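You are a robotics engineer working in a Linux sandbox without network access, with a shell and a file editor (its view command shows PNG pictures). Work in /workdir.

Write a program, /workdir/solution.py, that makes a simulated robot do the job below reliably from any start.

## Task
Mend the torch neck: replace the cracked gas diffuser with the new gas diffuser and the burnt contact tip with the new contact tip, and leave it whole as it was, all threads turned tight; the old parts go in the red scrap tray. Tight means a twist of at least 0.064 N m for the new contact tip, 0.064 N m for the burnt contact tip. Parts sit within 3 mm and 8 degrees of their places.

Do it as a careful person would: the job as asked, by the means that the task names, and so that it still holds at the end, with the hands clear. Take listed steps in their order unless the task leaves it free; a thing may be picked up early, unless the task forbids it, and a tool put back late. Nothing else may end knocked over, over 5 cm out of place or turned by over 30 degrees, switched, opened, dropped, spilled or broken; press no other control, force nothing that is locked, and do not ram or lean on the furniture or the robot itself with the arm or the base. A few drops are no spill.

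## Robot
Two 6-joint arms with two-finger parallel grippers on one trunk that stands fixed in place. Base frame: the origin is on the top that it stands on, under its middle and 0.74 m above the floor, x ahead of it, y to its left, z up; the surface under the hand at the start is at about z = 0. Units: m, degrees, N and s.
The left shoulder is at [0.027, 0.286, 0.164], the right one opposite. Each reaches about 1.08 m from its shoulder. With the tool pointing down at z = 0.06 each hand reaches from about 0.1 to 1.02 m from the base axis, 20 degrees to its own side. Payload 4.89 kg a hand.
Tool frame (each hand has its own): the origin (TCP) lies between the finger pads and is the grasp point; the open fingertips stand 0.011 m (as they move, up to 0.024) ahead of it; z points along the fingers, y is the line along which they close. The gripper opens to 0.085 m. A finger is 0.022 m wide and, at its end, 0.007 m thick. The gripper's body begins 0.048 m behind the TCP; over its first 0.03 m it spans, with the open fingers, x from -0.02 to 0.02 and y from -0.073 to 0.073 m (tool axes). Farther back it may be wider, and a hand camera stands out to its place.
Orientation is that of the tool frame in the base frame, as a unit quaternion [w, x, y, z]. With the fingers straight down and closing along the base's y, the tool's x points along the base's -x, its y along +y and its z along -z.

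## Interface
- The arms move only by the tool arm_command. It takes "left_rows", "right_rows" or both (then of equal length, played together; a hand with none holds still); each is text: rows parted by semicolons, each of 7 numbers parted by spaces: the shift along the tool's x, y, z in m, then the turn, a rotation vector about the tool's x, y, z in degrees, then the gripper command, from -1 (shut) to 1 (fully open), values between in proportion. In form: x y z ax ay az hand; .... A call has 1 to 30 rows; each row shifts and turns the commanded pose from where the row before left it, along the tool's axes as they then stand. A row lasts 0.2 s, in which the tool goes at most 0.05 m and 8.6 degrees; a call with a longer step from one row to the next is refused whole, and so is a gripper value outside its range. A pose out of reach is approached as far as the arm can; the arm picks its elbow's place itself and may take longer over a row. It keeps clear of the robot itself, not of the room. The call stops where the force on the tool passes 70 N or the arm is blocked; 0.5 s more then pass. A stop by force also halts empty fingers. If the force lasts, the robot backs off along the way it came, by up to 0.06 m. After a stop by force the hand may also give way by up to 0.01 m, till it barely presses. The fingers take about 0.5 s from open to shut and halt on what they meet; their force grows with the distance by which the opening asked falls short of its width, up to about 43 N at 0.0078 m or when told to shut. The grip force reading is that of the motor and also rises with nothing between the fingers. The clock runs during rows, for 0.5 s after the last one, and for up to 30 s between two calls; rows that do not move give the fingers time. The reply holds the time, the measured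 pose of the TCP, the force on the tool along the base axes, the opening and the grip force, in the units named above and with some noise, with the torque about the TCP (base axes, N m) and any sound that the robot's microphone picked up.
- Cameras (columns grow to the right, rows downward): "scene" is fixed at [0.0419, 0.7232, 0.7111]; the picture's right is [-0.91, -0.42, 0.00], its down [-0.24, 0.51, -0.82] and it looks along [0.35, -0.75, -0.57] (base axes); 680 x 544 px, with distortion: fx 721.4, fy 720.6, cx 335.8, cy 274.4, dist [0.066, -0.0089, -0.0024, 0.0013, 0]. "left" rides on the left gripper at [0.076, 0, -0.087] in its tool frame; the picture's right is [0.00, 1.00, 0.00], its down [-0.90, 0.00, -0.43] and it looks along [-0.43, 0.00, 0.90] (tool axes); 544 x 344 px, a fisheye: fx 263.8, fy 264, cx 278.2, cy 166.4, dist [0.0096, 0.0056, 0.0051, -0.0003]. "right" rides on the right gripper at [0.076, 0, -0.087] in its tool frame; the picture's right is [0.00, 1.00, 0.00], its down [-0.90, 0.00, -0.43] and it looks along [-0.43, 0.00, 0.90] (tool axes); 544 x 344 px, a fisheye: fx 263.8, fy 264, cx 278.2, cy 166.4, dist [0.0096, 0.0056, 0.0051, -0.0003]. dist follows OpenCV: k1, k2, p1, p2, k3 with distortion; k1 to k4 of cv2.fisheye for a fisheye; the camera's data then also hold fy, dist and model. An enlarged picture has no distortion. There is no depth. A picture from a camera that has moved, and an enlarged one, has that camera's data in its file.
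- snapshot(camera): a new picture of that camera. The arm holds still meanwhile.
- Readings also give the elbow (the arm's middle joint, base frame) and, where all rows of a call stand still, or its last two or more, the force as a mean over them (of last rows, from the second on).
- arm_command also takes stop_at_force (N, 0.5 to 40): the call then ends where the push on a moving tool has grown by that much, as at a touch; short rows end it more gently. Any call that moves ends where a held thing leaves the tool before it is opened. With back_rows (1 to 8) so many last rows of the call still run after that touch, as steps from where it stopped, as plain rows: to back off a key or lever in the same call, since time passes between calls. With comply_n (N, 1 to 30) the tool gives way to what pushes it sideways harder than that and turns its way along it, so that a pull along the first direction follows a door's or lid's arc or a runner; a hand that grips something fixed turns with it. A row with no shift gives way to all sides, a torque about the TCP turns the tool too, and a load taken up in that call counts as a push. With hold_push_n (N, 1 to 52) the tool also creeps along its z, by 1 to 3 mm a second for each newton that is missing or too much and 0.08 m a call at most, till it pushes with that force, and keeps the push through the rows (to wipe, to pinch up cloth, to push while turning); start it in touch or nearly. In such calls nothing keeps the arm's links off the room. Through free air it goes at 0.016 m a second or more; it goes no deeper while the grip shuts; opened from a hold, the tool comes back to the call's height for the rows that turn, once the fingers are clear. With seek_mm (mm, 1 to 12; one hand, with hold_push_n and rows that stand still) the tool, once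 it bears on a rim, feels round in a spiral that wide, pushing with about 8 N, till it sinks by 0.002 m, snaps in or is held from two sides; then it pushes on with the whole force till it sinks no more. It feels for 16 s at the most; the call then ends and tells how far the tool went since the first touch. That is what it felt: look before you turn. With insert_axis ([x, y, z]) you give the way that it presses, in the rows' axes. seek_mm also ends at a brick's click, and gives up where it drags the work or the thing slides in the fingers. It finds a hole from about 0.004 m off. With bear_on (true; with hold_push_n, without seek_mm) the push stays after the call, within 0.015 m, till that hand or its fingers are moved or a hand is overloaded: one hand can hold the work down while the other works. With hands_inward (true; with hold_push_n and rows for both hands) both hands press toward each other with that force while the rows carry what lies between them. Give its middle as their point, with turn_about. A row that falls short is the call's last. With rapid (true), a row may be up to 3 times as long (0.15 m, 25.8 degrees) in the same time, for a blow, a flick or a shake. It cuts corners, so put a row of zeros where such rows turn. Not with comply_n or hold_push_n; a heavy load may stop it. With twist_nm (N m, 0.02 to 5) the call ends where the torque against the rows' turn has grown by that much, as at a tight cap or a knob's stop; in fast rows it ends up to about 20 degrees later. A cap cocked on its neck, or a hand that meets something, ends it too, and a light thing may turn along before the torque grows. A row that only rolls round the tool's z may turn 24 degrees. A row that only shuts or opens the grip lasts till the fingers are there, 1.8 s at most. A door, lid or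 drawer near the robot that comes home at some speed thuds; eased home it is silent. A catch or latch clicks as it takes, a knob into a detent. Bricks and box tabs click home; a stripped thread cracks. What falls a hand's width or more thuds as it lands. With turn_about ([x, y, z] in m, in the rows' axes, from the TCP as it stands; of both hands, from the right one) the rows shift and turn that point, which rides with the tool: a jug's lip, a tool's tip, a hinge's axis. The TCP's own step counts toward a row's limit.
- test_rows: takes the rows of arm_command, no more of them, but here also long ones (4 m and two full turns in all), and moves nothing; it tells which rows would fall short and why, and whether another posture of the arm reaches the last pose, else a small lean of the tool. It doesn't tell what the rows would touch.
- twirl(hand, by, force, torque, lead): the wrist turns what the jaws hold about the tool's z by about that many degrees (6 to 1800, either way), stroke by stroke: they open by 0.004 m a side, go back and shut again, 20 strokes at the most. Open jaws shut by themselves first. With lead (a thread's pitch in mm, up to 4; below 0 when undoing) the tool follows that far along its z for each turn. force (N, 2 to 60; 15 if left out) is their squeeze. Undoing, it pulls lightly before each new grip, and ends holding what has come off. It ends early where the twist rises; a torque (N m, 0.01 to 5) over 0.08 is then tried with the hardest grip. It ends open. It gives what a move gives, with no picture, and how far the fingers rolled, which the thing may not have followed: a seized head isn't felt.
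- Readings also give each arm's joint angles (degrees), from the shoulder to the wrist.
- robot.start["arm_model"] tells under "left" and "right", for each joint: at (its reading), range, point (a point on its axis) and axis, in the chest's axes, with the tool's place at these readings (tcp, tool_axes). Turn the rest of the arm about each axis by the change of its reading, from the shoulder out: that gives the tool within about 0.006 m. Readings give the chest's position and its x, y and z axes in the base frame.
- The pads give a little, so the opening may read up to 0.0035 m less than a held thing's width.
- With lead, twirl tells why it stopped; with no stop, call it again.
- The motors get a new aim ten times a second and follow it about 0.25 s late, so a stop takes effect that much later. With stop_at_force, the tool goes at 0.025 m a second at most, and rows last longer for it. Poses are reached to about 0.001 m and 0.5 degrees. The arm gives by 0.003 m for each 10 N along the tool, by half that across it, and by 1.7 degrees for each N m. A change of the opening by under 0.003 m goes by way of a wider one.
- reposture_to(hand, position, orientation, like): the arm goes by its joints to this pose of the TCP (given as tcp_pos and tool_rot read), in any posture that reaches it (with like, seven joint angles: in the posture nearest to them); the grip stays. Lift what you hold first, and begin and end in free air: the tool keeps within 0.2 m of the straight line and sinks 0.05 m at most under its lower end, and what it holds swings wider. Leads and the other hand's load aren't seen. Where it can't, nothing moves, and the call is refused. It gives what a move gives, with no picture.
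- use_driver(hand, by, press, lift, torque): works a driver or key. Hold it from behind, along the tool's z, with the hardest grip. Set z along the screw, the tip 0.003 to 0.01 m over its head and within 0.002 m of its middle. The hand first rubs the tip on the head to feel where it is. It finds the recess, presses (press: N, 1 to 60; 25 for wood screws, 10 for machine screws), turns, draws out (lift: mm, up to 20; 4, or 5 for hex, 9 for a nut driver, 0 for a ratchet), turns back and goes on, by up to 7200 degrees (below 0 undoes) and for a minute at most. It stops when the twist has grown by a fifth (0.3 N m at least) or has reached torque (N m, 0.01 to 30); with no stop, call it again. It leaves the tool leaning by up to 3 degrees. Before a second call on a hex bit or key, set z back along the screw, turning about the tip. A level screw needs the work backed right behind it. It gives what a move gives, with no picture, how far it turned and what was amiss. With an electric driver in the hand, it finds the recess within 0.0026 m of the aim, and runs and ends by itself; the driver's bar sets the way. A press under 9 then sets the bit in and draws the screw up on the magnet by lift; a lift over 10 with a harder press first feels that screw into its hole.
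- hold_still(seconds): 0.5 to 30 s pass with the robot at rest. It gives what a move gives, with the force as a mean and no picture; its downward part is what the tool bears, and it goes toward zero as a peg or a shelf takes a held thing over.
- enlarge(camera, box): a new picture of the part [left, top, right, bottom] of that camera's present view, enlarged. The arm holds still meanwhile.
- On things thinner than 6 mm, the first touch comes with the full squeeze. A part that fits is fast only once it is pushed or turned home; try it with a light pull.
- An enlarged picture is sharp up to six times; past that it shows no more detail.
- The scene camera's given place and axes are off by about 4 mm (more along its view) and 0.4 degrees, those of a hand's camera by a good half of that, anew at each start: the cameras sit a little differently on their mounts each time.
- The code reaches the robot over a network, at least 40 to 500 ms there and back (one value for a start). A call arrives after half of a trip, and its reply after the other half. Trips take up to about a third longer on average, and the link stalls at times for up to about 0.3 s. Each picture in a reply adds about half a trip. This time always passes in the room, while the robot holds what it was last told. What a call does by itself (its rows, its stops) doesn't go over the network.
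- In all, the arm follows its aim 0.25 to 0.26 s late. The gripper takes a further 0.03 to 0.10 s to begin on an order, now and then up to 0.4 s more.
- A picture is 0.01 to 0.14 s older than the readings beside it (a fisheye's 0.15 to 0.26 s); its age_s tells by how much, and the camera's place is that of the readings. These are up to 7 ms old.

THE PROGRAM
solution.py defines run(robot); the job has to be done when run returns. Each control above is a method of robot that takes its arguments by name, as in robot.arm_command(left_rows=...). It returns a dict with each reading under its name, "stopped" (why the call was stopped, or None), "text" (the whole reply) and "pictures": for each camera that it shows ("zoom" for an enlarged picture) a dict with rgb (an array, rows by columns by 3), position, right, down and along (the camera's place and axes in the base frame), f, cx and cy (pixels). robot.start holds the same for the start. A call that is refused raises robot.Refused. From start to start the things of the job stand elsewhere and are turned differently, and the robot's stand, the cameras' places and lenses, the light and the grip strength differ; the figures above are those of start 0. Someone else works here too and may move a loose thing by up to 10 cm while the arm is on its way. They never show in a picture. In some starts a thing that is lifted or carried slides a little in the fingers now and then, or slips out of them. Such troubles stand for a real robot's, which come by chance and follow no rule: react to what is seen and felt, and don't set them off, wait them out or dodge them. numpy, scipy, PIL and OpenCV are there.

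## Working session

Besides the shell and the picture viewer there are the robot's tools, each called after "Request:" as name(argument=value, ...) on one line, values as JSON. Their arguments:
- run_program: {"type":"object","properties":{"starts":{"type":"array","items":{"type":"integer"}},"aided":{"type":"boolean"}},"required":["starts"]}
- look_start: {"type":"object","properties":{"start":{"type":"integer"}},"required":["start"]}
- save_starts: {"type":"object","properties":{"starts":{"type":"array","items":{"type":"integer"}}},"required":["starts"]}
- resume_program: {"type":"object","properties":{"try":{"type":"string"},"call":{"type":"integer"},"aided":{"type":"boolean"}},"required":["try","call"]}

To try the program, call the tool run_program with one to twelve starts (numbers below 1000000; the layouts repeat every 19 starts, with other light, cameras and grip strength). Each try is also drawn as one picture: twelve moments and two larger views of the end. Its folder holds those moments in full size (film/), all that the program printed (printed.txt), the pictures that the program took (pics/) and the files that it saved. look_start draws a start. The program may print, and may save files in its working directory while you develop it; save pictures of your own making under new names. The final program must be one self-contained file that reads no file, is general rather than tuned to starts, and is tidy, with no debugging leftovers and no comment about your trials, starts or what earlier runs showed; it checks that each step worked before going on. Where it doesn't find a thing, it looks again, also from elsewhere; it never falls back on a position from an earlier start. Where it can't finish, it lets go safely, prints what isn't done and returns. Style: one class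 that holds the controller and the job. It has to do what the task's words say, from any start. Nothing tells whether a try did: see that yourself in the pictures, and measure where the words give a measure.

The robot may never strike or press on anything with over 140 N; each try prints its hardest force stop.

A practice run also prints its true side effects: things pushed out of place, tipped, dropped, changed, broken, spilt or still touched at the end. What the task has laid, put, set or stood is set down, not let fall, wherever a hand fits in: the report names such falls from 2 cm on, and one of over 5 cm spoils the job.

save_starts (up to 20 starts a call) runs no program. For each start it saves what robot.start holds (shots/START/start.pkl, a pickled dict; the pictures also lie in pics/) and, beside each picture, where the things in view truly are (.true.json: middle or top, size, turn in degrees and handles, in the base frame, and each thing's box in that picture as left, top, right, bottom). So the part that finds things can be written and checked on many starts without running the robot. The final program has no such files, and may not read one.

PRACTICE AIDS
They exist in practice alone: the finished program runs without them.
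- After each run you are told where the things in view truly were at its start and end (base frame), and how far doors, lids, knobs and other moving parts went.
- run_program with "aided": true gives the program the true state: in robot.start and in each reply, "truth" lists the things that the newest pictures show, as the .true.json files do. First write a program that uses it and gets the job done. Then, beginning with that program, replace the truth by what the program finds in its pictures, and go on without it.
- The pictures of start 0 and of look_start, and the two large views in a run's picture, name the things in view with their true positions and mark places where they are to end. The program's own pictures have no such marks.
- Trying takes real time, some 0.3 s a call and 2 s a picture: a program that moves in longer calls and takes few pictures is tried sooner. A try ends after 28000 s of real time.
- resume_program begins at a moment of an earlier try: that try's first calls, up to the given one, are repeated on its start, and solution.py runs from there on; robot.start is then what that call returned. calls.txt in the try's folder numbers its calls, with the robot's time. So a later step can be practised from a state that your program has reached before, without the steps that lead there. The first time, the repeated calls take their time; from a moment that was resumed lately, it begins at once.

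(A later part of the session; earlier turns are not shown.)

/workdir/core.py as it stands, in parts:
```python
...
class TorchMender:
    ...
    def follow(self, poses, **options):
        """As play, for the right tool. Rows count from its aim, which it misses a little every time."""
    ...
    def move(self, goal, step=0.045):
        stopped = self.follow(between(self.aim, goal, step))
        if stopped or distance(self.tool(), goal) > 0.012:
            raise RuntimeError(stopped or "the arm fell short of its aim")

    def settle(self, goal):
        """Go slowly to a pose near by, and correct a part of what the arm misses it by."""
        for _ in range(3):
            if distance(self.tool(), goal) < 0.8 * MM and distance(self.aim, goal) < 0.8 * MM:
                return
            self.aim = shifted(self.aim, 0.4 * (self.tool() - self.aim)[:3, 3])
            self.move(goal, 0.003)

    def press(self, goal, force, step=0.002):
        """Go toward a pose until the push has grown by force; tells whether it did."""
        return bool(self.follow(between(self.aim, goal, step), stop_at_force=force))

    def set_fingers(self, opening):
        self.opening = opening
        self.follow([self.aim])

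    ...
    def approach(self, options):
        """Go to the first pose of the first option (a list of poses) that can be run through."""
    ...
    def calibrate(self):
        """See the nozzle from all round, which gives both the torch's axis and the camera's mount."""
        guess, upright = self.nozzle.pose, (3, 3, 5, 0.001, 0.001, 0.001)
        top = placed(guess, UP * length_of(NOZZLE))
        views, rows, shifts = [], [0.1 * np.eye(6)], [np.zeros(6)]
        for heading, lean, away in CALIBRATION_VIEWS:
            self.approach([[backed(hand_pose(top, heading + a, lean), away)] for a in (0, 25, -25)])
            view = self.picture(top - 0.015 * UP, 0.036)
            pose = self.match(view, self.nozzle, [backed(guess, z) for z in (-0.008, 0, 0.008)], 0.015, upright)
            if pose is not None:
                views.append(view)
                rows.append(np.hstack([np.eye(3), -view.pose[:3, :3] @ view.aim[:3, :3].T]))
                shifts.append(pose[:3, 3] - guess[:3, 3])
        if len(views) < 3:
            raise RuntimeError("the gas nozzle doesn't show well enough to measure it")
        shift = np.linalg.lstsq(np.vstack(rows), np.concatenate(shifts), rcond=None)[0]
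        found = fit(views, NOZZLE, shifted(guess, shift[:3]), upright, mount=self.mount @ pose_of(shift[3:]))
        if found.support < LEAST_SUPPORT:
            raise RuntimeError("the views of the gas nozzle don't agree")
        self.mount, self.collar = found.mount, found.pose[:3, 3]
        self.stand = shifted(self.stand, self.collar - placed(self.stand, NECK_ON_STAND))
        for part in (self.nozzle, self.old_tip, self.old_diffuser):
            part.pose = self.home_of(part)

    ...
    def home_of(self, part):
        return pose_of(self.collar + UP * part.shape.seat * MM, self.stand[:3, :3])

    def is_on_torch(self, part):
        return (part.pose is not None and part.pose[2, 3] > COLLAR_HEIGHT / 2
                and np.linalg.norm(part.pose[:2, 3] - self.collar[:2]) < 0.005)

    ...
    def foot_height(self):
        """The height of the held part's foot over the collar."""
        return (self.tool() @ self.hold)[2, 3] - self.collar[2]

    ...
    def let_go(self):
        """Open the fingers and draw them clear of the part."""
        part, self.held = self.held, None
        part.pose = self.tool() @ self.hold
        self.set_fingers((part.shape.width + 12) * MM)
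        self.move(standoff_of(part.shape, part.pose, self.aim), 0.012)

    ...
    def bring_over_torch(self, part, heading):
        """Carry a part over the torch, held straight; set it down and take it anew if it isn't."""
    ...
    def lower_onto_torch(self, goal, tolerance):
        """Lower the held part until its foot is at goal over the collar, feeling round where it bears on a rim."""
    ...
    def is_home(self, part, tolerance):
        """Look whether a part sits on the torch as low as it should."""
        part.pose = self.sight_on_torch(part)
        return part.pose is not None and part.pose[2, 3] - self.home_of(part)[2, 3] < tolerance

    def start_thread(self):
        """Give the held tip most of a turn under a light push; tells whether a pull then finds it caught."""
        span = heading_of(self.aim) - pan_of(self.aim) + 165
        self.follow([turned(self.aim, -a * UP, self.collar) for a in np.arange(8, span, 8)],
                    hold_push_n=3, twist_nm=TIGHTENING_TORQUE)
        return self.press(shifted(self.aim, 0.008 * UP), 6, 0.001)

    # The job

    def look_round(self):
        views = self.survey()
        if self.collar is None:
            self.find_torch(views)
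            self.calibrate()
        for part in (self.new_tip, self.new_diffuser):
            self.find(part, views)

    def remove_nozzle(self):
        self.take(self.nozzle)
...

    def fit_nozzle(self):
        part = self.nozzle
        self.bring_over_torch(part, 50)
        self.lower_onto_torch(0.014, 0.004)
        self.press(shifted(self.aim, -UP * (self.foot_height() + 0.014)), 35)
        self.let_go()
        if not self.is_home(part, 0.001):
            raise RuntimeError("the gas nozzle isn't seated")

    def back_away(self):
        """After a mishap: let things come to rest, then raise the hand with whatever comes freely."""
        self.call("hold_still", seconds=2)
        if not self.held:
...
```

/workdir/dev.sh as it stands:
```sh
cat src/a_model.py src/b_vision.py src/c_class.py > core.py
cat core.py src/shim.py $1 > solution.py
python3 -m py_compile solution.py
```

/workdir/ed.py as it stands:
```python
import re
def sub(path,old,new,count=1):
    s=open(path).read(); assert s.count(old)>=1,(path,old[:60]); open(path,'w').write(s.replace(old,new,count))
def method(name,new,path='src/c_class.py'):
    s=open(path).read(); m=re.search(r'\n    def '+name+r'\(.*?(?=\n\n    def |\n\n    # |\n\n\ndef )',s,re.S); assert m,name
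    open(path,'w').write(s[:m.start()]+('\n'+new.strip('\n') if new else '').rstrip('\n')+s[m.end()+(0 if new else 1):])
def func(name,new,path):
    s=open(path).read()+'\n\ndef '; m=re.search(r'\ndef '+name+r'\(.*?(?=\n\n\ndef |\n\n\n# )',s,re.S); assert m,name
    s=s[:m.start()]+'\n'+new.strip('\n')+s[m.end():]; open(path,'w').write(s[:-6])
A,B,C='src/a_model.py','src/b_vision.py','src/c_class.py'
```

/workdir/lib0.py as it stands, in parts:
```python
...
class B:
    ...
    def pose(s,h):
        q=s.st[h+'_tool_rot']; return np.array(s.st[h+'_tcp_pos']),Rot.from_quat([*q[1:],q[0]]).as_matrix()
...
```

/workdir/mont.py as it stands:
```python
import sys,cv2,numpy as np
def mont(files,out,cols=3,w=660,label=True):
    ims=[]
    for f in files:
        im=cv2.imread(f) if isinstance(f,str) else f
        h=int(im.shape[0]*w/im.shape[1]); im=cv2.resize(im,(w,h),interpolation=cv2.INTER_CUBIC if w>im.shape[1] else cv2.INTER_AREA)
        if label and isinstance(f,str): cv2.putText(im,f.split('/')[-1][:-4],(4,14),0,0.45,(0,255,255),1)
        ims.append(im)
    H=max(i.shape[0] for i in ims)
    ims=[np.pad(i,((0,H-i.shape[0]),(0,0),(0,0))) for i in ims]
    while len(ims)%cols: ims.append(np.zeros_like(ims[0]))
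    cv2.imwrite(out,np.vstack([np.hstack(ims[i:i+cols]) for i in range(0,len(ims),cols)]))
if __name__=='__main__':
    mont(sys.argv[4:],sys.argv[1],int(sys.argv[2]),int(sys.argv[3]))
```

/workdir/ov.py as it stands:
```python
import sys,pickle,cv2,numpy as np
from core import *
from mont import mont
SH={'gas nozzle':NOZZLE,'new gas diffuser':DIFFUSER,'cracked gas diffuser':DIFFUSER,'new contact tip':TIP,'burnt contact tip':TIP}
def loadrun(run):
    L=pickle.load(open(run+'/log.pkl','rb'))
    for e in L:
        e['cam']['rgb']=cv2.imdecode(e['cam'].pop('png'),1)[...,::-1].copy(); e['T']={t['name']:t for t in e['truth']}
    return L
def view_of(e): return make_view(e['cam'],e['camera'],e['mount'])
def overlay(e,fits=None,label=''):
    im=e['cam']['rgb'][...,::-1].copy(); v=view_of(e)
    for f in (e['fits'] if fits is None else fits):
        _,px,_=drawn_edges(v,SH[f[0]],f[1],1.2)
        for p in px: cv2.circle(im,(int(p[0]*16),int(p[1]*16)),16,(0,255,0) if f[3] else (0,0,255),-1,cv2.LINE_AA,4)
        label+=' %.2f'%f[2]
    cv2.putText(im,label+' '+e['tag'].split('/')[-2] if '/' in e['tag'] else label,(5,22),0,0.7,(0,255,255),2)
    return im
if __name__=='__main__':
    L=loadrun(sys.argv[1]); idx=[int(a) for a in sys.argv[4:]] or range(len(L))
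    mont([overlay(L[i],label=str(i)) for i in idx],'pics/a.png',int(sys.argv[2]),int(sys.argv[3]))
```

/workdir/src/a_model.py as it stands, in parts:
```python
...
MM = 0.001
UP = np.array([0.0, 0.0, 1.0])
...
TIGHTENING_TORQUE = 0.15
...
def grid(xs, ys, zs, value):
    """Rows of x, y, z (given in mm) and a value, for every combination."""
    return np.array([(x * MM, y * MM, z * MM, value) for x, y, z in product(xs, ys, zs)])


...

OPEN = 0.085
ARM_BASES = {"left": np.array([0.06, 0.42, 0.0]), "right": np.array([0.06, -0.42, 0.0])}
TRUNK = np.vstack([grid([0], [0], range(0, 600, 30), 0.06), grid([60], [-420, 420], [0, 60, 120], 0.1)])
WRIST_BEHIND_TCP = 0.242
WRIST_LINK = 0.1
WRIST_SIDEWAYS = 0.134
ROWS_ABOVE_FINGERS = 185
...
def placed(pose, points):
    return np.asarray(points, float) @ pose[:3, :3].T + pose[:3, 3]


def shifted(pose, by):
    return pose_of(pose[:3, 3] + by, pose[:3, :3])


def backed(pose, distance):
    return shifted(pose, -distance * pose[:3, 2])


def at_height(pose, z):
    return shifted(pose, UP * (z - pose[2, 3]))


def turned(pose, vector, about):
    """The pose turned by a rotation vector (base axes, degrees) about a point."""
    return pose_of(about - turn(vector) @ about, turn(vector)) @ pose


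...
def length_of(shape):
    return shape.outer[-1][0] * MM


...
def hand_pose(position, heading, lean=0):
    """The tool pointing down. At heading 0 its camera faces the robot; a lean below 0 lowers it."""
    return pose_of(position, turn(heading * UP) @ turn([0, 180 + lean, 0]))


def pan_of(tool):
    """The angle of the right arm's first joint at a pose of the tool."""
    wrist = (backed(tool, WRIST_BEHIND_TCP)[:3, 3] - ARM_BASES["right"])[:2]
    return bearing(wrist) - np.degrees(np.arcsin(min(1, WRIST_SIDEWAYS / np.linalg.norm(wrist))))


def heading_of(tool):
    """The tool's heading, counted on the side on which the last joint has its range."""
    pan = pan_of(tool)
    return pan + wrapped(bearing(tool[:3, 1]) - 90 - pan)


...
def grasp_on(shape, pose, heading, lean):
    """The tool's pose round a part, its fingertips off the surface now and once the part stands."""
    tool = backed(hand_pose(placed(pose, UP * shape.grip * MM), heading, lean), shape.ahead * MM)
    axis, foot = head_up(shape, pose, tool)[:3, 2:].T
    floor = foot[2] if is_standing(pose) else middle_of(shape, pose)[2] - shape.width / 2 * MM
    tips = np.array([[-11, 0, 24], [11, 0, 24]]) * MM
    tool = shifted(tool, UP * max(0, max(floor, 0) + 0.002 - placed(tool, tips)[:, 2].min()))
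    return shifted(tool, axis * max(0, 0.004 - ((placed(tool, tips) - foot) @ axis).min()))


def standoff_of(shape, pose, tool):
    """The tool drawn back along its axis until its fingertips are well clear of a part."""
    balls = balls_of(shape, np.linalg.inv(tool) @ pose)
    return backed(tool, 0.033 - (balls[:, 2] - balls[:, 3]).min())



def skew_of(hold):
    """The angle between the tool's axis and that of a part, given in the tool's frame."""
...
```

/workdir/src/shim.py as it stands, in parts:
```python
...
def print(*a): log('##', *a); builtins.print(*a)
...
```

View /workdir/pics/a.png

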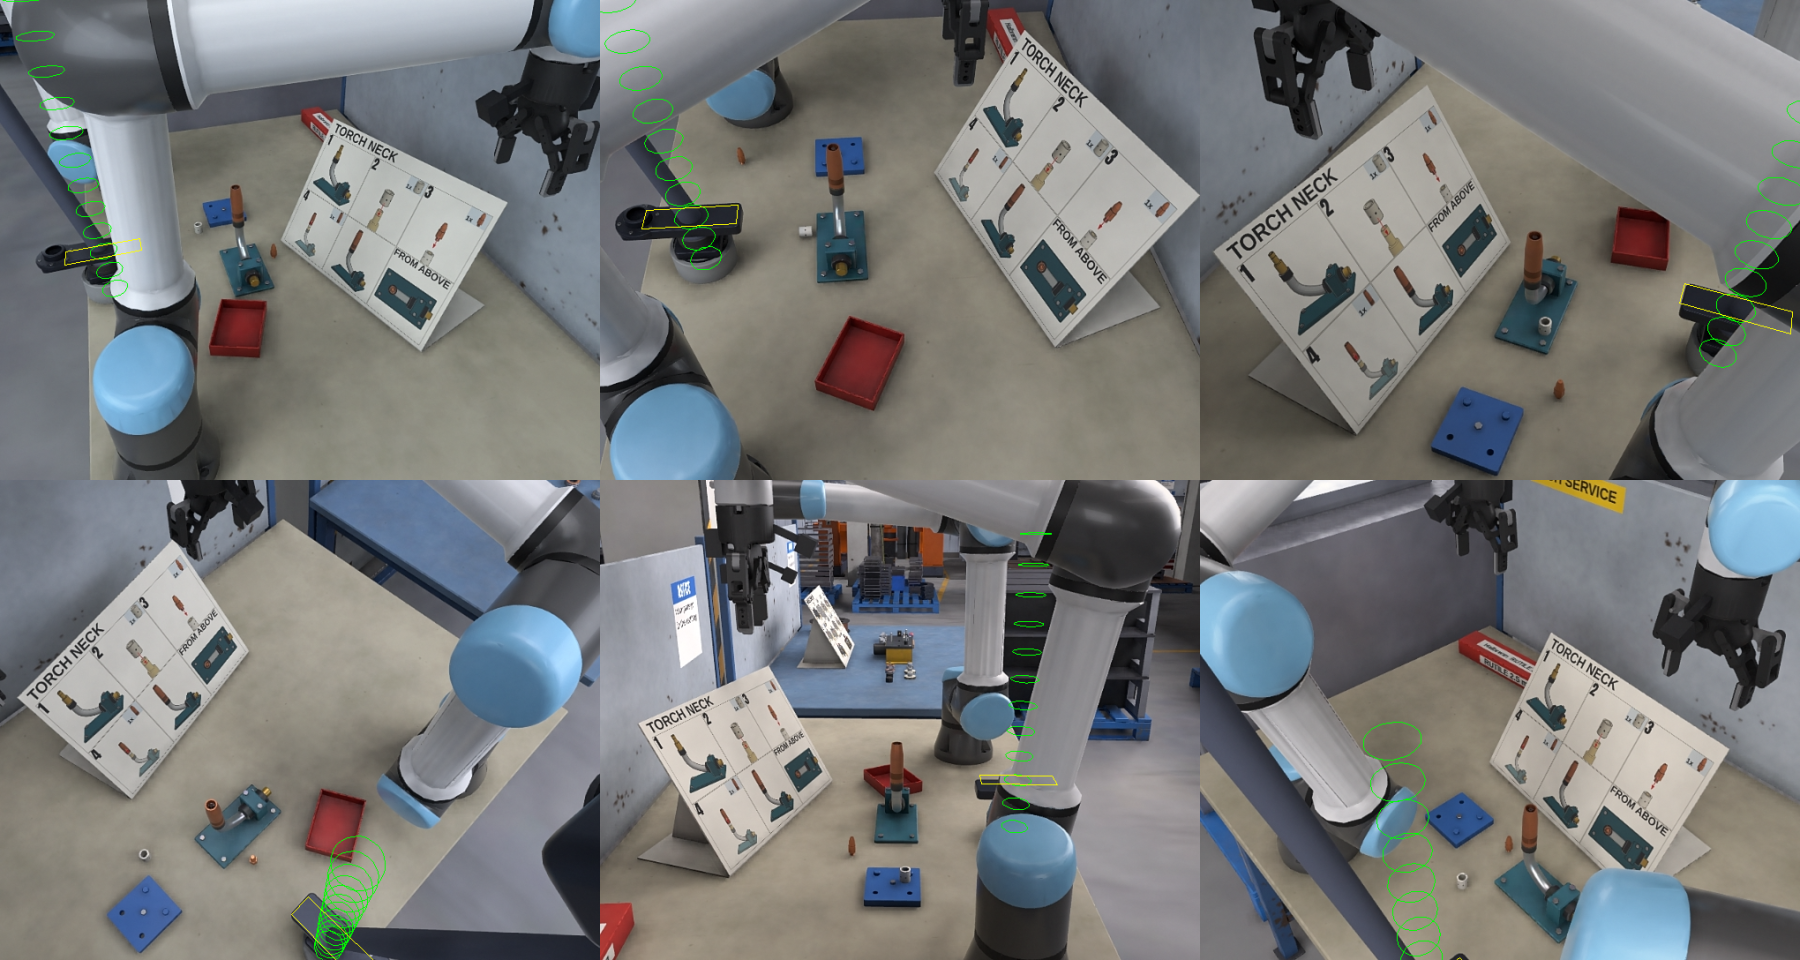

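```bash
cd /workdir && cat > e1.py <<'E'
from ed import *
sub(A,'''TRUNK = np.vstack([grid([0], [0], range(0, 600, 30), 0.06), grid([60], [-420, 420], [0, 60, 120], 0.1)])''',
'''TRUNK = np.vstack([
    grid([0], [0], [0, 25], 0.055), grid(range(-100, 61, 10), [-10, 10], [88], 0.018),
    *[grid([10 - z / 10], [0], [z], 0.022) for z in range(60, 700, 15)],
    grid([60], [-420, 420], [0, 60, 120], 0.1)])''')
sub(A,'''    return backed(tool, 0.033 - (balls[:, 2] - balls[:, 3]).min())



def''','''    return backed(tool, 0.033 - (balls[:, 2] - balls[:, 3]).min())


def''')
sub(C,'''            self.approach([[backed(hand_pose(top, heading + a, lean), away)] for a in (0, 25, -25)])
''','''            self.approach([[backed(hand_pose(top, heading + a, lean), away + more)]
                           for more in (0, 0.03) for a in (0, 25, -25, 50, -50)])
''')
method('start_thread','''
    def start_thread(self):
        """Give the held tip most of a turn under a light push; tells whether a pull then finds it caught."""
        span = heading_of(self.aim) - pan_of(self.aim) + 165
        self.follow([turned(self.aim, -a * UP, self.collar) for a in np.arange(8, span, 8)],
                    hold_push_n=3, twist_nm=TIGHTENING_TORQUE)
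        return self.press(shifted(self.aim, 0.008 * UP), 5 + np.clip(self.state["right_force"][2], 0, 5), 0.001)

    def push_home(self, part):
        """Press on top of a part on the torch with the shut fingers."""
        top = placed(self.home_of(part), UP * length_of(part.shape))
        self.set_fingers(0)
        self.approach([[backed(hand_pose(top, heading_of(self.aim) + a), FINGERTIPS + 0.025)] for a in (0, 30, -30)])
        self.settle(self.aim)
        self.press(shifted(self.aim, -0.045 * UP), 35)
        self.move(at_height(self.aim, top[2] + FINGERTIPS + 0.035), 0.012)
        self.set_fingers(0.04)
''')
sub(A,'OPEN = 0.085\n','OPEN = 0.085\nFINGERTIPS = 0.024\n')
sub(A,'tips = np.array([[-11, 0, 24], [11, 0, 24]]) * MM','tips = np.array([[-0.011, 0, FINGERTIPS], [0.011, 0, FINGERTIPS]])')
method('fit_nozzle','''
    def fit_nozzle(self):
        part = self.nozzle
        if not self.is_on_torch(part) or part.pose[2, 3] - self.collar[2] > 0.015:
            self.bring_over_torch(part, 50)
            self.lower_onto_torch(0.014, 0.004)
            self.press(shifted(self.aim, -UP * (self.foot_height() + 0.006)), 18)
            self.let_go()
        self.push_home(part)
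        if not self.is_home(part, 0.001):
            raise RuntimeError("the gas nozzle isn't seated")
''')
E
python3 e1.py && sh dev.sh && echo ok
```

```text
ok
```

Request:
run_program(starts=[194,200,192,204,198,193,195,197], aided=true)

```text
start 194: the program ran to its end; ended at 490 s after 216 calls; force stops 0; side effects: none; picture: runs/024_start194/film.png
truly, at the start (base frame, m): new gas diffuser middle [0.25, 0.054, 0.019], turned -6.0 degrees; new contact tip middle [0.197, 0.15, 0.019], turned 133.0 degrees; gas nozzle middle [0.275, 0.05, 0.152], turned -90.0 degrees; burnt contact tip middle [0.275, 0.05, 0.169], turned -90.0 degrees; red scrap tray top [0.162, -0.199, 0.004], turned -80.0 degrees; leaflet middle [0.49, 0.085, 0.133], turned -97.0 degrees
truly, at the end (base frame, m): new gas diffuser middle [0.275, 0.05, 0.146], turned 61.0 degrees; new contact tip middle [0.275, 0.05, 0.169], turned -90.0 degrees; gas nozzle middle [0.275, 0.05, 0.151], turned -105.0 degrees; cracked gas diffuser middle [0.167, -0.225, 0.015], turned -91.0 degrees; burnt contact tip middle [0.157, -0.164, 0.01], turned -165.0 degrees; red scrap tray top [0.162, -0.199, 0.004], turned -80.0 degrees; leaflet middle [0.49, 0.085, 0.133], turned -97.0 degrees; red scrap tray middle [0.162, -0.199, 0.013], turned -80.0 degrees
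The torch neck is mended.
calls 216 pics 27 time 490.1 real 605

start 200: the program ran to its end; ended at 286 s after 127 calls; force stops 0; side effects: none; picture: runs/024_start200/film.png
truly, at the start (base frame, m): new gas diffuser middle [0.165, 0.044, 0.009], turned -89.0 degrees; new contact tip middle [0.041, 0.242, 0.019], turned -141.0 degrees; gas nozzle middle [0.225, 0.05, 0.152], turned -90.0 degrees; burnt contact tip middle [0.225, 0.05, 0.169], turned -90.0 degrees; red scrap tray top [0.248, -0.223, 0.004], turned -116.0 degrees; leaflet middle [0.564, 0.011, 0.133], turned -72.0 degrees; electrode carton middle [0.64, 0.52, 0.02], turned -86.0 degrees
truly, at the end (base frame, m): new gas diffuser middle [0.165, 0.044, 0.009], turned -89.0 degrees; new contact tip middle [0.041, 0.242, 0.019], turned -141.0 degrees; gas nozzle middle [0.338, 0.1, 0.039], turned -90.0 degrees; cracked gas diffuser middle [0.239, -0.247, 0.015], turned -90.0 degrees; burnt contact tip middle [0.259, -0.204, 0.023], turned 151.0 degrees; red scrap tray top [0.248, -0.223, 0.004], turned -116.0 degrees; red scrap tray middle [0.248, -0.223, 0.013], turned -116.0 degrees; leaflet middle [0.564, 0.011, 0.133], turned -72.0 degrees
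Trouble: there is no clear way within reach
Trouble: there is no clear way within reach
Trouble: there is no clear way within reach
Trouble: there is no clear way within reach
Trouble: there is no clear way within reach
Trouble: there is no clear way within reach
Not done: fit the new gas diffuser; screw the new contact tip in; put the gas nozzle back on
calls 127 pics 16 time 285.4 real 386

start 192: the program ran to its end; ended at 373 s after 164 calls; force stops 0; side effects: none; picture: runs/024_start192/film.png
truly, at the start (base frame, m): new gas diffuser middle [0.208, 0.117, 0.011], turned 135.0 degrees; new contact tip middle [0.094, 0.065, 0.019], turned 76.0 degrees; gas nozzle middle [0.225, 0.05, 0.152], turned -90.0 degrees; burnt contact tip middle [0.225, 0.05, 0.169], turned -90.0 degrees; red scrap tray top [0.095, -0.163, 0.004], turned -119.0 degrees; leaflet middle [0.476, -0.009, 0.133], turned -92.0 degrees; electrode carton middle [0.64, 0.52, 0.02], turned -86.0 degrees
truly, at the end (base frame, m): new gas diffuser middle [0.208, 0.117, 0.011], turned 135.0 degrees; new contact tip middle [0.094, 0.065, 0.019], turned 76.0 degrees; gas nozzle middle [0.28, -0.14, 0.039], turned -90.0 degrees; cracked gas diffuser middle [0.2, -0.201, 0.011], turned -121.0 degrees; burnt contact tip middle [0.126, -0.14, 0.01], turned 111.0 degrees; red scrap tray top [0.095, -0.163, 0.004], turned -119.0 degrees; red scrap tray middle [0.095, -0.163, 0.013], turned -119.0 degrees; leaflet middle [0.476, -0.009, 0.133], turned -92.0 degrees
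Trouble: the cracked gas diffuser didn't come to rest where it should
Trouble: the cracked gas diffuser didn't come to rest where it should
Trouble: the cracked gas diffuser didn't come to rest where it should
Trouble: the cracked gas diffuser didn't come to rest where it should
Trouble: the cracked gas diffuser didn't come to rest where it should
Trouble: the cracked gas diffuser didn't come to rest where it should
Not done: scrap the cracked gas diffuser; fit the new gas diffuser; screw the new contact tip in; put the gas nozzle back on
calls 164 pics 22 time 373.2 real 512

start 204: the program ran to its end; ended at 476 s after 205 calls; force stops 0; side effects: none; picture: runs/024_start204/film.png
truly, at the start (base frame, m): new gas diffuser middle [0.066, 0.163, 0.011], turned -98.0 degrees; new contact tip middle [0.275, 0.309, 0.019], turned -56.0 degrees; gas nozzle middle [0.175, 0.1, 0.152], turned -90.0 degrees; burnt contact tip middle [0.175, 0.1, 0.169], turned -90.0 degrees; red scrap tray top [0.308, 0.104, 0.004], turned 91.0 degrees; leaflet middle [0.519, 0.116, 0.133], turned -104.0 degrees; electrode carton middle [0.59, 0.57, 0.02], turned -86.0 degrees; red scrap tray middle [0.308, 0.104, 0.013], turned 91.0 degrees
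truly, at the end (base frame, m): new contact tip middle [0.175, 0.1, 0.169], turned 103.0 degrees; gas nozzle middle [0.175, 0.1, 0.151], turned -93.0 degrees; cracked gas diffuser middle [0.308, 0.128, 0.015], turned -92.0 degrees; burnt contact tip middle [0.31, 0.081, 0.023], turned -120.0 degrees; red scrap tray top [0.308, 0.104, 0.004], turned 91.0 degrees; red scrap tray middle [0.308, 0.104, 0.013], turned 91.0 degrees; leaflet middle [0.519, 0.116, 0.133], turned -104.0 degrees
The torch neck is mended.
calls 205 pics 25 time 476.3 real 632

start 198: the program ran to its end; ended at 312 s after 127 calls; force stops 0; side effects: none; picture: runs/024_start198/film.png
truly, at the start (base frame, m): new gas diffuser middle [0.261, 0.148, 0.023], turned -99.0 degrees; new contact tip middle [0.277, 0.067, 0.019], turned 77.0 degrees; gas nozzle middle [0.275, 0.0, 0.152], turned -90.0 degrees; burnt contact tip middle [0.275, 0.0, 0.169], turned -90.0 degrees; red scrap tray top [0.213, -0.243, 0.004], turned -98.0 degrees; leaflet middle [0.572, 0.023, 0.133], turned -109.0 degrees
truly, at the end (base frame, m): new gas diffuser middle [0.261, 0.148, 0.023], turned -99.0 degrees; new contact tip middle [0.277, 0.067, 0.019], turned 77.0 degrees; gas nozzle middle [0.341, -0.199, 0.039], turned -90.0 degrees; cracked gas diffuser middle [0.212, -0.268, 0.015], turned -93.0 degrees; burnt contact tip middle [0.216, -0.209, 0.01], turned 174.0 degrees; red scrap tray top [0.213, -0.243, 0.004], turned -98.0 degrees; red scrap tray middle [0.213, -0.243, 0.013], turned -98.0 degrees
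Trouble: there is no clear way within reach
Trouble: there is no clear way within reach
Trouble: there is no clear way within reach
Trouble: there is no clear way within reach
Trouble: there is no clear way within reach
Trouble: there is no clear way within reach
Not done: fit the new gas diffuser; screw the new contact tip in; put the gas nozzle back on
calls 127 pics 16 time 309.7 real 385

start 193: the program ran to its end; ended at 488 s after 211 calls; force stops 0; side effects: none; picture: runs/024_start193/film.png
truly, at the start (base frame, m): new gas diffuser middle [0.15, -0.001, 0.011], turned 121.0 degrees; new contact tip middle [0.222, 0.025, 0.019], turned -84.0 degrees; gas nozzle middle [0.225, -0.05, 0.152], turned -90.0 degrees; burnt contact tip middle [0.225, -0.05, 0.169], turned -90.0 degrees; red scrap tray top [0.257, -0.312, 0.004], turned -83.0 degrees; leaflet middle [0.434, 0.012, 0.133], turned -93.0 degrees
truly, at the end (base frame, m): new gas diffuser middle [0.225, -0.05, 0.146], turned -147.0 degrees; new contact tip middle [0.225, -0.05, 0.169], turned -153.0 degrees; gas nozzle middle [0.225, -0.05, 0.151], turned -100.0 degrees; cracked gas diffuser middle [0.255, -0.339, 0.015], turned -92.0 degrees; burnt contact tip middle [0.256, -0.272, 0.01], turned 146.0 degrees; red scrap tray top [0.257, -0.312, 0.004], turned -83.0 degrees; leaflet middle [0.434, 0.012, 0.133], turned -93.0 degrees; red scrap tray middle [0.257, -0.312, 0.013], turned -83.0 degrees
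The torch neck is mended.
calls 211 pics 25 time 487.5 real 600

start 195: the program ran to its end; ended at 531 s after 211 calls; force stops 0; side effects: none; picture: runs/024_start195/film.png
truly, at the start (base frame, m): new gas diffuser middle [0.153, 0.123, 0.011], turned 33.0 degrees; new contact tip middle [0.117, 0.147, 0.019], turned 88.0 degrees; gas nozzle middle [0.225, 0.0, 0.152], turned -90.0 degrees; burnt contact tip middle [0.225, 0.0, 0.169], turned -90.0 degrees; red scrap tray top [0.158, -0.256, 0.004], turned -74.0 degrees; leaflet middle [0.513, 0.014, 0.133], turned -94.0 degrees
truly, at the end (base frame, m): new gas diffuser middle [0.225, 0.0, 0.146], turned -92.0 degrees; new contact tip middle [0.225, 0.0, 0.169], turned -149.0 degrees; gas nozzle middle [0.225, 0.0, 0.151], turned -100.0 degrees; cracked gas diffuser middle [0.164, -0.286, 0.015], turned -91.0 degrees; burnt contact tip middle [0.155, -0.218, 0.01], turned 179.0 degrees; red scrap tray top [0.158, -0.256, 0.004], turned -74.0 degrees; leaflet middle [0.513, 0.014, 0.133], turned -94.0 degrees; red scrap tray middle [0.158, -0.256, 0.013], turned -74.0 degrees
The torch neck is mended.
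calls 211 pics 25 time 531.1 real 642

start 197: the program ran to its end; ended at 286 s after 140 calls; force stops 0; side effects: none; picture: runs/024_start197/film.png
truly, at the start (base frame, m): new gas diffuser middle [0.204, 0.135, 0.011], turned 137.0 degrees; new contact tip middle [0.346, -0.016, 0.019], turned 102.0 degrees; gas nozzle middle [0.275, 0.0, 0.152], turned -90.0 degrees; burnt contact tip middle [0.275, 0.0, 0.169], turned -90.0 degrees; red scrap tray top [0.22, -0.206, 0.004], turned -113.0 degrees; leaflet middle [0.539, -0.132, 0.133], turned -70.0 degrees
truly, at the end (base frame, m): new gas diffuser middle [0.204, 0.135, 0.011], turned 137.0 degrees; new contact tip middle [0.346, -0.016, 0.019], turned 102.0 degrees; gas nozzle middle [0.358, -0.179, 0.039], turned -90.0 degrees; cracked gas diffuser middle [0.211, -0.233, 0.015], turned -122.0 degrees; burnt contact tip middle [0.222, -0.169, 0.01], turned -119.0 degrees; red scrap tray top [0.22, -0.206, 0.004], turned -113.0 degrees; red scrap tray middle [0.22, -0.206, 0.013], turned -113.0 degrees; leaflet middle [0.539, -0.132, 0.133], turned -70.0 degrees
Trouble: there is no clear way within reach
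Trouble: there is no clear way within reach
Trouble: there is no clear way within reach
Trouble: there is no clear way within reach
Trouble: there is no clear way within reach
Trouble: there is no clear way within reach
Not done: fit the new gas diffuser; screw the new contact tip in; put the gas nozzle back on
calls 140 pics 19 time 286.0 real 390
```

```bash
cd /workdir && for s in 200 198 197; do echo == $s; grep -n "SCAN\|MATCH.*new\|test_rows" runs/024_start$s/out.txt | cut -c1-170 | head -24; grep -B4 -m2 "## Trouble" runs/024_start$s/out.txt | cut -c1-170; done; echo == 192; grep -A26 -m1 "take_off/twirl" runs/024_start192/out.txt | cut -c1-170;  grep -B6 -m2 "## Trouble" runs/024_start192/out.txt | cut -c1-170
```

```text
== 200
7:   SCAN (0.95, 0.1, -0.6) [249.0 -227.0] 64 0.58
8:   SCAN (-0.6, 0.6, -0.4) [228.0 238.0] 3 0.66
9:   SCAN (-0.02, 0.04, 0.45) [483.0 -23.0] 20 0.80
10:   SCAN (-0.4, 0.2, -0.35) [225.0 10.0] 0 0.70
23:   MATCH 9 new contact tip OK sup [0.69 0.69 0.69 0.69] [42.2 242.0 18.6] tilt 0.0 tone [0.36 -0.25 -0.31] err [1.2 -0.0 -0.4] tilt 0 0.5s
25:   MATCH 10 new gas diffuser OK sup [0.55 0.29 0.31 0.55] [165.5 44.4 9.8] tilt 90.0 tone [-0.03 0.05 0.19] err [0.5 0.4 0.8] tilt 90 0.2s
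51:   SCAN (0.95, 0.1, -0.6) [249.0 -224.0] 64 0.81
57:   SCAN (0.95, 0.1, -0.6) [249.0 -224.0] 64 0.72
67:   SCAN (0.95, 0.1, -0.6) [249.0 -224.0] 64 0.77
73:   SCAN (0.95, 0.1, -0.6) [249.0 -224.0] 64 0.76
104 250 set_down/let_go/move [243.7 -234.6 64.3] h60 l12 F [-0.5 0.7 -0.4] Tz -0.03 w 31.4     
106 252 overlook/approach/move [290.0 -152.1 229.0] h60 l15 F [0.4 1.2 0.4] Tz -0.04 w 31.4     
   SCAN (0.95, 0.1, -0.6) [249.0 -224.0] 64 0.76
109 255 take/pick_up/set_fingers [290.0 -152.3 228.5] h60 l15 F [-0.5 0.1 0.1] Tz -0.01 w 33.2     
## Trouble: there is no clear way within reach
111 258 back_away/set_fingers [290.0 -152.3 228.5] h60 l15 F [0.4 -0.3 -1.0] Tz -0.01 w 43.5     
112 262 back_away/press [297.7 -139.3 287.6] h60 l15 F [0.5 0.4 -0.2] Tz -0.01 w 43.5     
113 263 take/pick_up/set_fingers [297.7 -139.3 287.4] h60 l15 F [-0.1 0.1 -0.4] Tz 0.00 w 33.3     
## Trouble: there is no clear way within reach
== 198
7:   SCAN (0.95, 0.1, -0.6) [216.0 -242.0] 84 0.62
8:   SCAN (-0.6, 0.6, -0.4) [279.0 187.0] 0 0.62
9:   SCAN (-0.02, 0.04, 0.45) [483.0 49.0] -18 0.66
10:   SCAN (-0.4, 0.2, -0.35) [276.0 -38.0] 0 0.79
23:   MATCH 9 new contact tip OK sup [0.66 0.66 0.66 0.66] [276.7 66.5 19.3] tilt 0.0 tone [0.37 -0.23 -0.42] err [-0.3 -0.5 0.3] tilt 0 0.7s
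25:   MATCH 10 new gas diffuser OK sup [0.59 0.19 0.18 0.22] [262.5 147.2 11.9] tilt 0.0 tone [-0.02 0.05 0.17] err [1.5 -0.8 -11.1] tilt 0 0.3s
52:   SCAN (0.95, 0.1, -0.6) [213.0 -245.0] 84 0.70
58:   SCAN (0.95, 0.1, -0.6) [213.0 -245.0] 80 0.71
67:   SCAN (0.95, 0.1, -0.6) [213.0 -245.0] 80 0.63
73:   SCAN (0.95, 0.1, -0.6) [213.0 -245.0] 80 0.74
104 265 set_down/let_go/move [210.3 -255.1 66.4] h90 l12 F [-0.1 0.9 0.5] Tz 0.01 w 31.7     
106 267 overlook/approach/move [211.2 -159.0 228.9] h90 l15 F [0.3 0.0 -0.8] Tz 0.01 w 31.7     
   SCAN (0.95, 0.1, -0.6) [213.0 -245.0] 80 0.74
109 271 take/pick_up/set_fingers [211.3 -159.3 229.2] h90 l15 F [0.0 -0.5 0.2] Tz 0.02 w 32.4     
## Trouble: there is no clear way within reach
111 276 back_away/set_fingers [211.3 -159.3 229.2] h90 l15 F [-0.3 -0.3 0.0] Tz 0.01 w 42.3     
112 279 back_away/press [212.8 -145.1 286.6] h90 l15 F [-0.7 0.1 0.2] Tz -0.01 w 42.3     
113 280 take/pick_up/set_fingers [212.8 -145.1 286.4] h90 l15 F [-0.1 -0.8 0.1] Tz -0.02 w 32.4     
## Trouble: there is no clear way within reach
== 197
7:   SCAN (0.95, 0.1, -0.6) [219.0 -206.0] 68 0.57
8:   SCAN (-0.6, 0.6, -0.4) [276.0 190.0] 0 0.72
9:   SCAN (-0.02, 0.04, 0.45) [447.0 -161.0] 20 0.67
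10:   SCAN (-0.4, 0.2, -0.35) [273.0 -38.0] 0 0.76
23:   MATCH 9 new contact tip OK sup [0.65 0.65 0.65 0.65] [345.9 -16.1 18.4] tilt 0.0 tone [0.37 -0.26 -0.42] err [-0.1 -0.1 -0.6] tilt 0 1.2s
25:   MATCH 10 new gas diffuser FAIL sup [0.26 0.22 0.23 0.23] [204.5 134.8 11.0] tilt 0.0 tone [-0.02 0.04 0.32] err [0.5 -0.2 0.0] tilt 0 0.2s
27:   MATCH 11 new gas diffuser FAIL sup [0.18 0.15 0.16 0.18] [345.9 -16.7 11.1] tilt 0.0 tone [0.03 -0.06 -0.49] err [141.9 -151.7 0.1] tilt 0 0.2s
29:   MATCH 12 new gas diffuser FAIL sup [0.28 0.33 0.26 0.28] [527.3 -349.0 9.6] tilt 90.0 tone [-0.03 0.03 0.32] err [323.3 -484.0 -1.4] tilt 0 0.4s
31:   MATCH 13 new gas diffuser OK sup [0.29 0.37 0.15 0.19] [242.3 -105.0 9.6] tilt 90.0 tone [-0.36 0.18 -0.47] err [38.3 -240.0 -1.4] tilt 0 0.4s
58:   SCAN (0.95, 0.1, -0.6) [222.0 -206.0] 68 0.71
64:   SCAN (0.95, 0.1, -0.6) [222.0 -209.0] 68 0.83
74:   SCAN (0.95, 0.1, -0.6) [222.0 -209.0] 68 0.82
80:   SCAN (0.95, 0.1, -0.6) [219.0 -209.0] 68 0.78
117 252 set_down/let_go/move [217.9 -221.2 63.7] h60 l13 F [-0.2 -0.3 -0.2] Tz 0.01 w 30.9     
119 254 overlook/approach/move [264.1 -135.6 230.1] h60 l15 F [1.2 0.2 -0.1] Tz 0.01 w 30.9     
   SCAN (0.95, 0.1, -0.6) [219.0 -209.0] 68 0.78
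122 256 take/pick_up/set_fingers [264.1 -135.6 229.8] h60 l15 F [-0.2 -0.1 0.2] Tz 0.01 w 33.2     
## Trouble: there is no clear way within reach
124 260 back_away/set_fingers [264.1 -135.6 229.8] h60 l15 F [0.9 -0.4 -0.4] Tz -0.03 w 43.1     
125 263 back_away/press [271.3 -121.7 286.8] h60 l15 F [0.0 0.1 0.0] Tz 0.01 w 43.1     
126 264 take/pick_up/set_fingers [271.4 -121.6 286.5] h60 l15 F [0.3 -0.8 0.1] Tz 0.03 w 33.3     
## Trouble: there is no clear way within reach
== 192
76 174 take/take_off/twirl [224.7 50.1 188.0] h210 l1 F [0.1 0.9 0.4] Tz -0.01 w 21.9    -990.0 
77 216 take/take_off/twirl [225.3 50.8 194.7] h210 l0 F [0.0 1.1 0.2] Tz 0.01 w 14.3  it has come off its thread and is still held  -540.0 
78 217 take_off/grip/set_fingers [225.3 50.8 194.6] h210 l0 F [-0.3 0.7 -0.9] Tz 0.03 w 14.3     
79 218 take/take_off/press [224.1 50.2 204.0] h210 l0 F [-1.0 -0.5 -0.5] Tz 0.02 w 14.3 foot 57.2    
81 221 overlook/approach/move [131.1 -146.4 241.3] h210 l15 F [0.1 -0.3 -0.2] Tz -0.04 w 14.3 foot 95.6    
   SCAN (0.95, 0.1, -0.6) [96.0 -161.0] 64 0.61
85 225 set_down/approach/move [109.3 -141.2 77.9] h210 l12 F [0.1 -0.3 -0.2] Tz 0.01 w 14.3 foot -68.2    
86 231 scrap/set_down/press [108.5 -141.3 37.7] h210 l12 F [1.1 1.1 0.4] Tz 0.01 w 14.3 foot -108.4 STOP22   
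87 232 set_down/let_go/set_fingers [108.5 -141.4 37.7] h210 l12 F [0.0 0.2 -0.1] Tz -0.02 w 24.9     
88 233 set_down/let_go/move [115.4 -136.8 76.5] h210 l12 F [0.2 -0.6 0.1] Tz 0.05 w 24.9     
90 235 overlook/approach/move [129.1 -141.5 240.6] h210 l15 F [0.2 0.4 0.3] Tz 0.00 w 24.9     
   SCAN (0.95, 0.1, -0.6) [96.0 -161.0] 64 0.60
93 238 take/take_off/set_fingers [128.9 -141.2 241.1] h210 l15 F [0.6 0.1 -0.4] Tz 0.03 w 33.0     
95 241 take_off/approach/move [228.7 52.6 196.3] h210 l0 F [0.2 0.0 0.2] Tz -0.01 w 33.0     
96 243 take_off/reach_round/press [224.7 51.6 164.4] h210 l0 F [0.0 0.5 0.3] Tz 0.01 w 33.0     
97 244 reach_round/settle/move [224.4 51.8 164.1] h210 l0 F [0.4 -0.7 -0.1] Tz 0.00 w 33.0     
98 245 reach_round/settle/move [225.6 51.8 165.2] h210 l0 F [-0.1 0.1 -0.1] Tz 0.02 w 33.0     
99 246 reach_round/settle/move [224.7 50.6 164.1] h210 l0 F [-0.3 -0.2 -0.2] Tz -0.01 w 33.0     
100 247 take_off/grip/set_fingers [225.3 50.6 164.4] h210 l0 F [2.2 -0.9 -0.1] Tz 0.00 w 18.4     
101 249 take/take_off/press [224.2 50.2 199.5] h210 l0 F [0.7 -0.1 -0.5] Tz 0.01 w 18.4 foot 57.1    
103 252 overlook/approach/move [129.1 -142.4 240.6] h210 l15 F [-0.3 -0.4 0.2] Tz 0.02 w 18.4 foot 99.3    
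   SCAN (0.95, 0.1, -0.6) [96.0 -161.0] 64 0.63
107 257 set_down/approach/move [85.8 -181.8 73.1] h210 l0 F [-0.6 0.8 0.7] Tz 0.05 w 18.4 foot -69.3    
108 262 scrap/set_down/press [86.8 -181.0 36.7] h210 l0 F [-0.2 -0.5 0.7] Tz 0.00 w 18.4 foot -105.7    
## Trouble: the cracked gas diffuser didn't come to rest where it should
110 268 back_away/press [87.7 -180.7 95.8] h210 l0 F [0.5 0.4 -0.1] Tz 0.00 w 18.4 foot -46.6    
112 270 overlook/approach/move [128.8 -139.3 240.6] h210 l15 F [0.4 0.1 -0.1] Tz 0.01 w 18.4 foot 99.3    
100 247 take_off/grip/set_fingers [225.3 50.6 164.4] h210 l0 F [2.2 -0.9 -0.1] Tz 0.00 w 18.4     
101 249 take/take_off/press [224.2 50.2 199.5] h210 l0 F [0.7 -0.1 -0.5] Tz 0.01 w 18.4 foot 57.1    
103 252 overlook/approach/move [129.1 -142.4 240.6] h210 l15 F [-0.3 -0.4 0.2] Tz 0.02 w 18.4 foot 99.3    
   SCAN (0.95, 0.1, -0.6) [96.0 -161.0] 64 0.63
107 257 set_down/approach/move [85.8 -181.8 73.1] h210 l0 F [-0.6 0.8 0.7] Tz 0.05 w 18.4 foot -69.3    
108 262 scrap/set_down/press [86.8 -181.0 36.7] h210 l0 F [-0.2 -0.5 0.7] Tz 0.00 w 18.4 foot -105.7    
## Trouble: the cracked gas diffuser didn't come to rest where it should
110 268 back_away/press [87.7 -180.7 95.8] h210 l0 F [0.5 0.4 -0.1] Tz 0.00 w 18.4 foot -46.6    
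112 270 overlook/approach/move [128.8 -139.3 240.6] h210 l15 F [0.4 0.1 -0.1] Tz 0.01 w 18.4 foot 99.3    
   SCAN (0.95, 0.1, -0.6) [96.0 -158.0] 60 0.58
116 276 set_down/approach/move [82.0 -177.8 69.4] h210 l1 F [-0.4 -0.6 0.9] Tz -0.04 w 18.4 foot -73.0    
117 281 scrap/set_down/press [85.8 -176.7 33.5] h210 l0 F [0.3 0.7 0.4] Tz 0.00 w 18.4 foot -108.9    
## Trouble: the cracked gas diffuser didn't come to rest where it should
```

```bash
cd /workdir && python3 - <<'E'
from ov import *
L=loadrun('runs/024_start197'); M=loadrun('runs/024_start200'); N=loadrun('runs/024_start198')
ims=[L[10]['cam']['rgb'][...,::-1].copy(),overlay(L[10]),overlay(L[13]),overlay(M[10]),overlay(N[10]),overlay(L[12])]
mont(ims,'pics/a.png',3,500)
print(L[10]['table'],ims[0].shape)
E
```

```text
[162.5     158.625   149.91211] (544, 544, 3)
```

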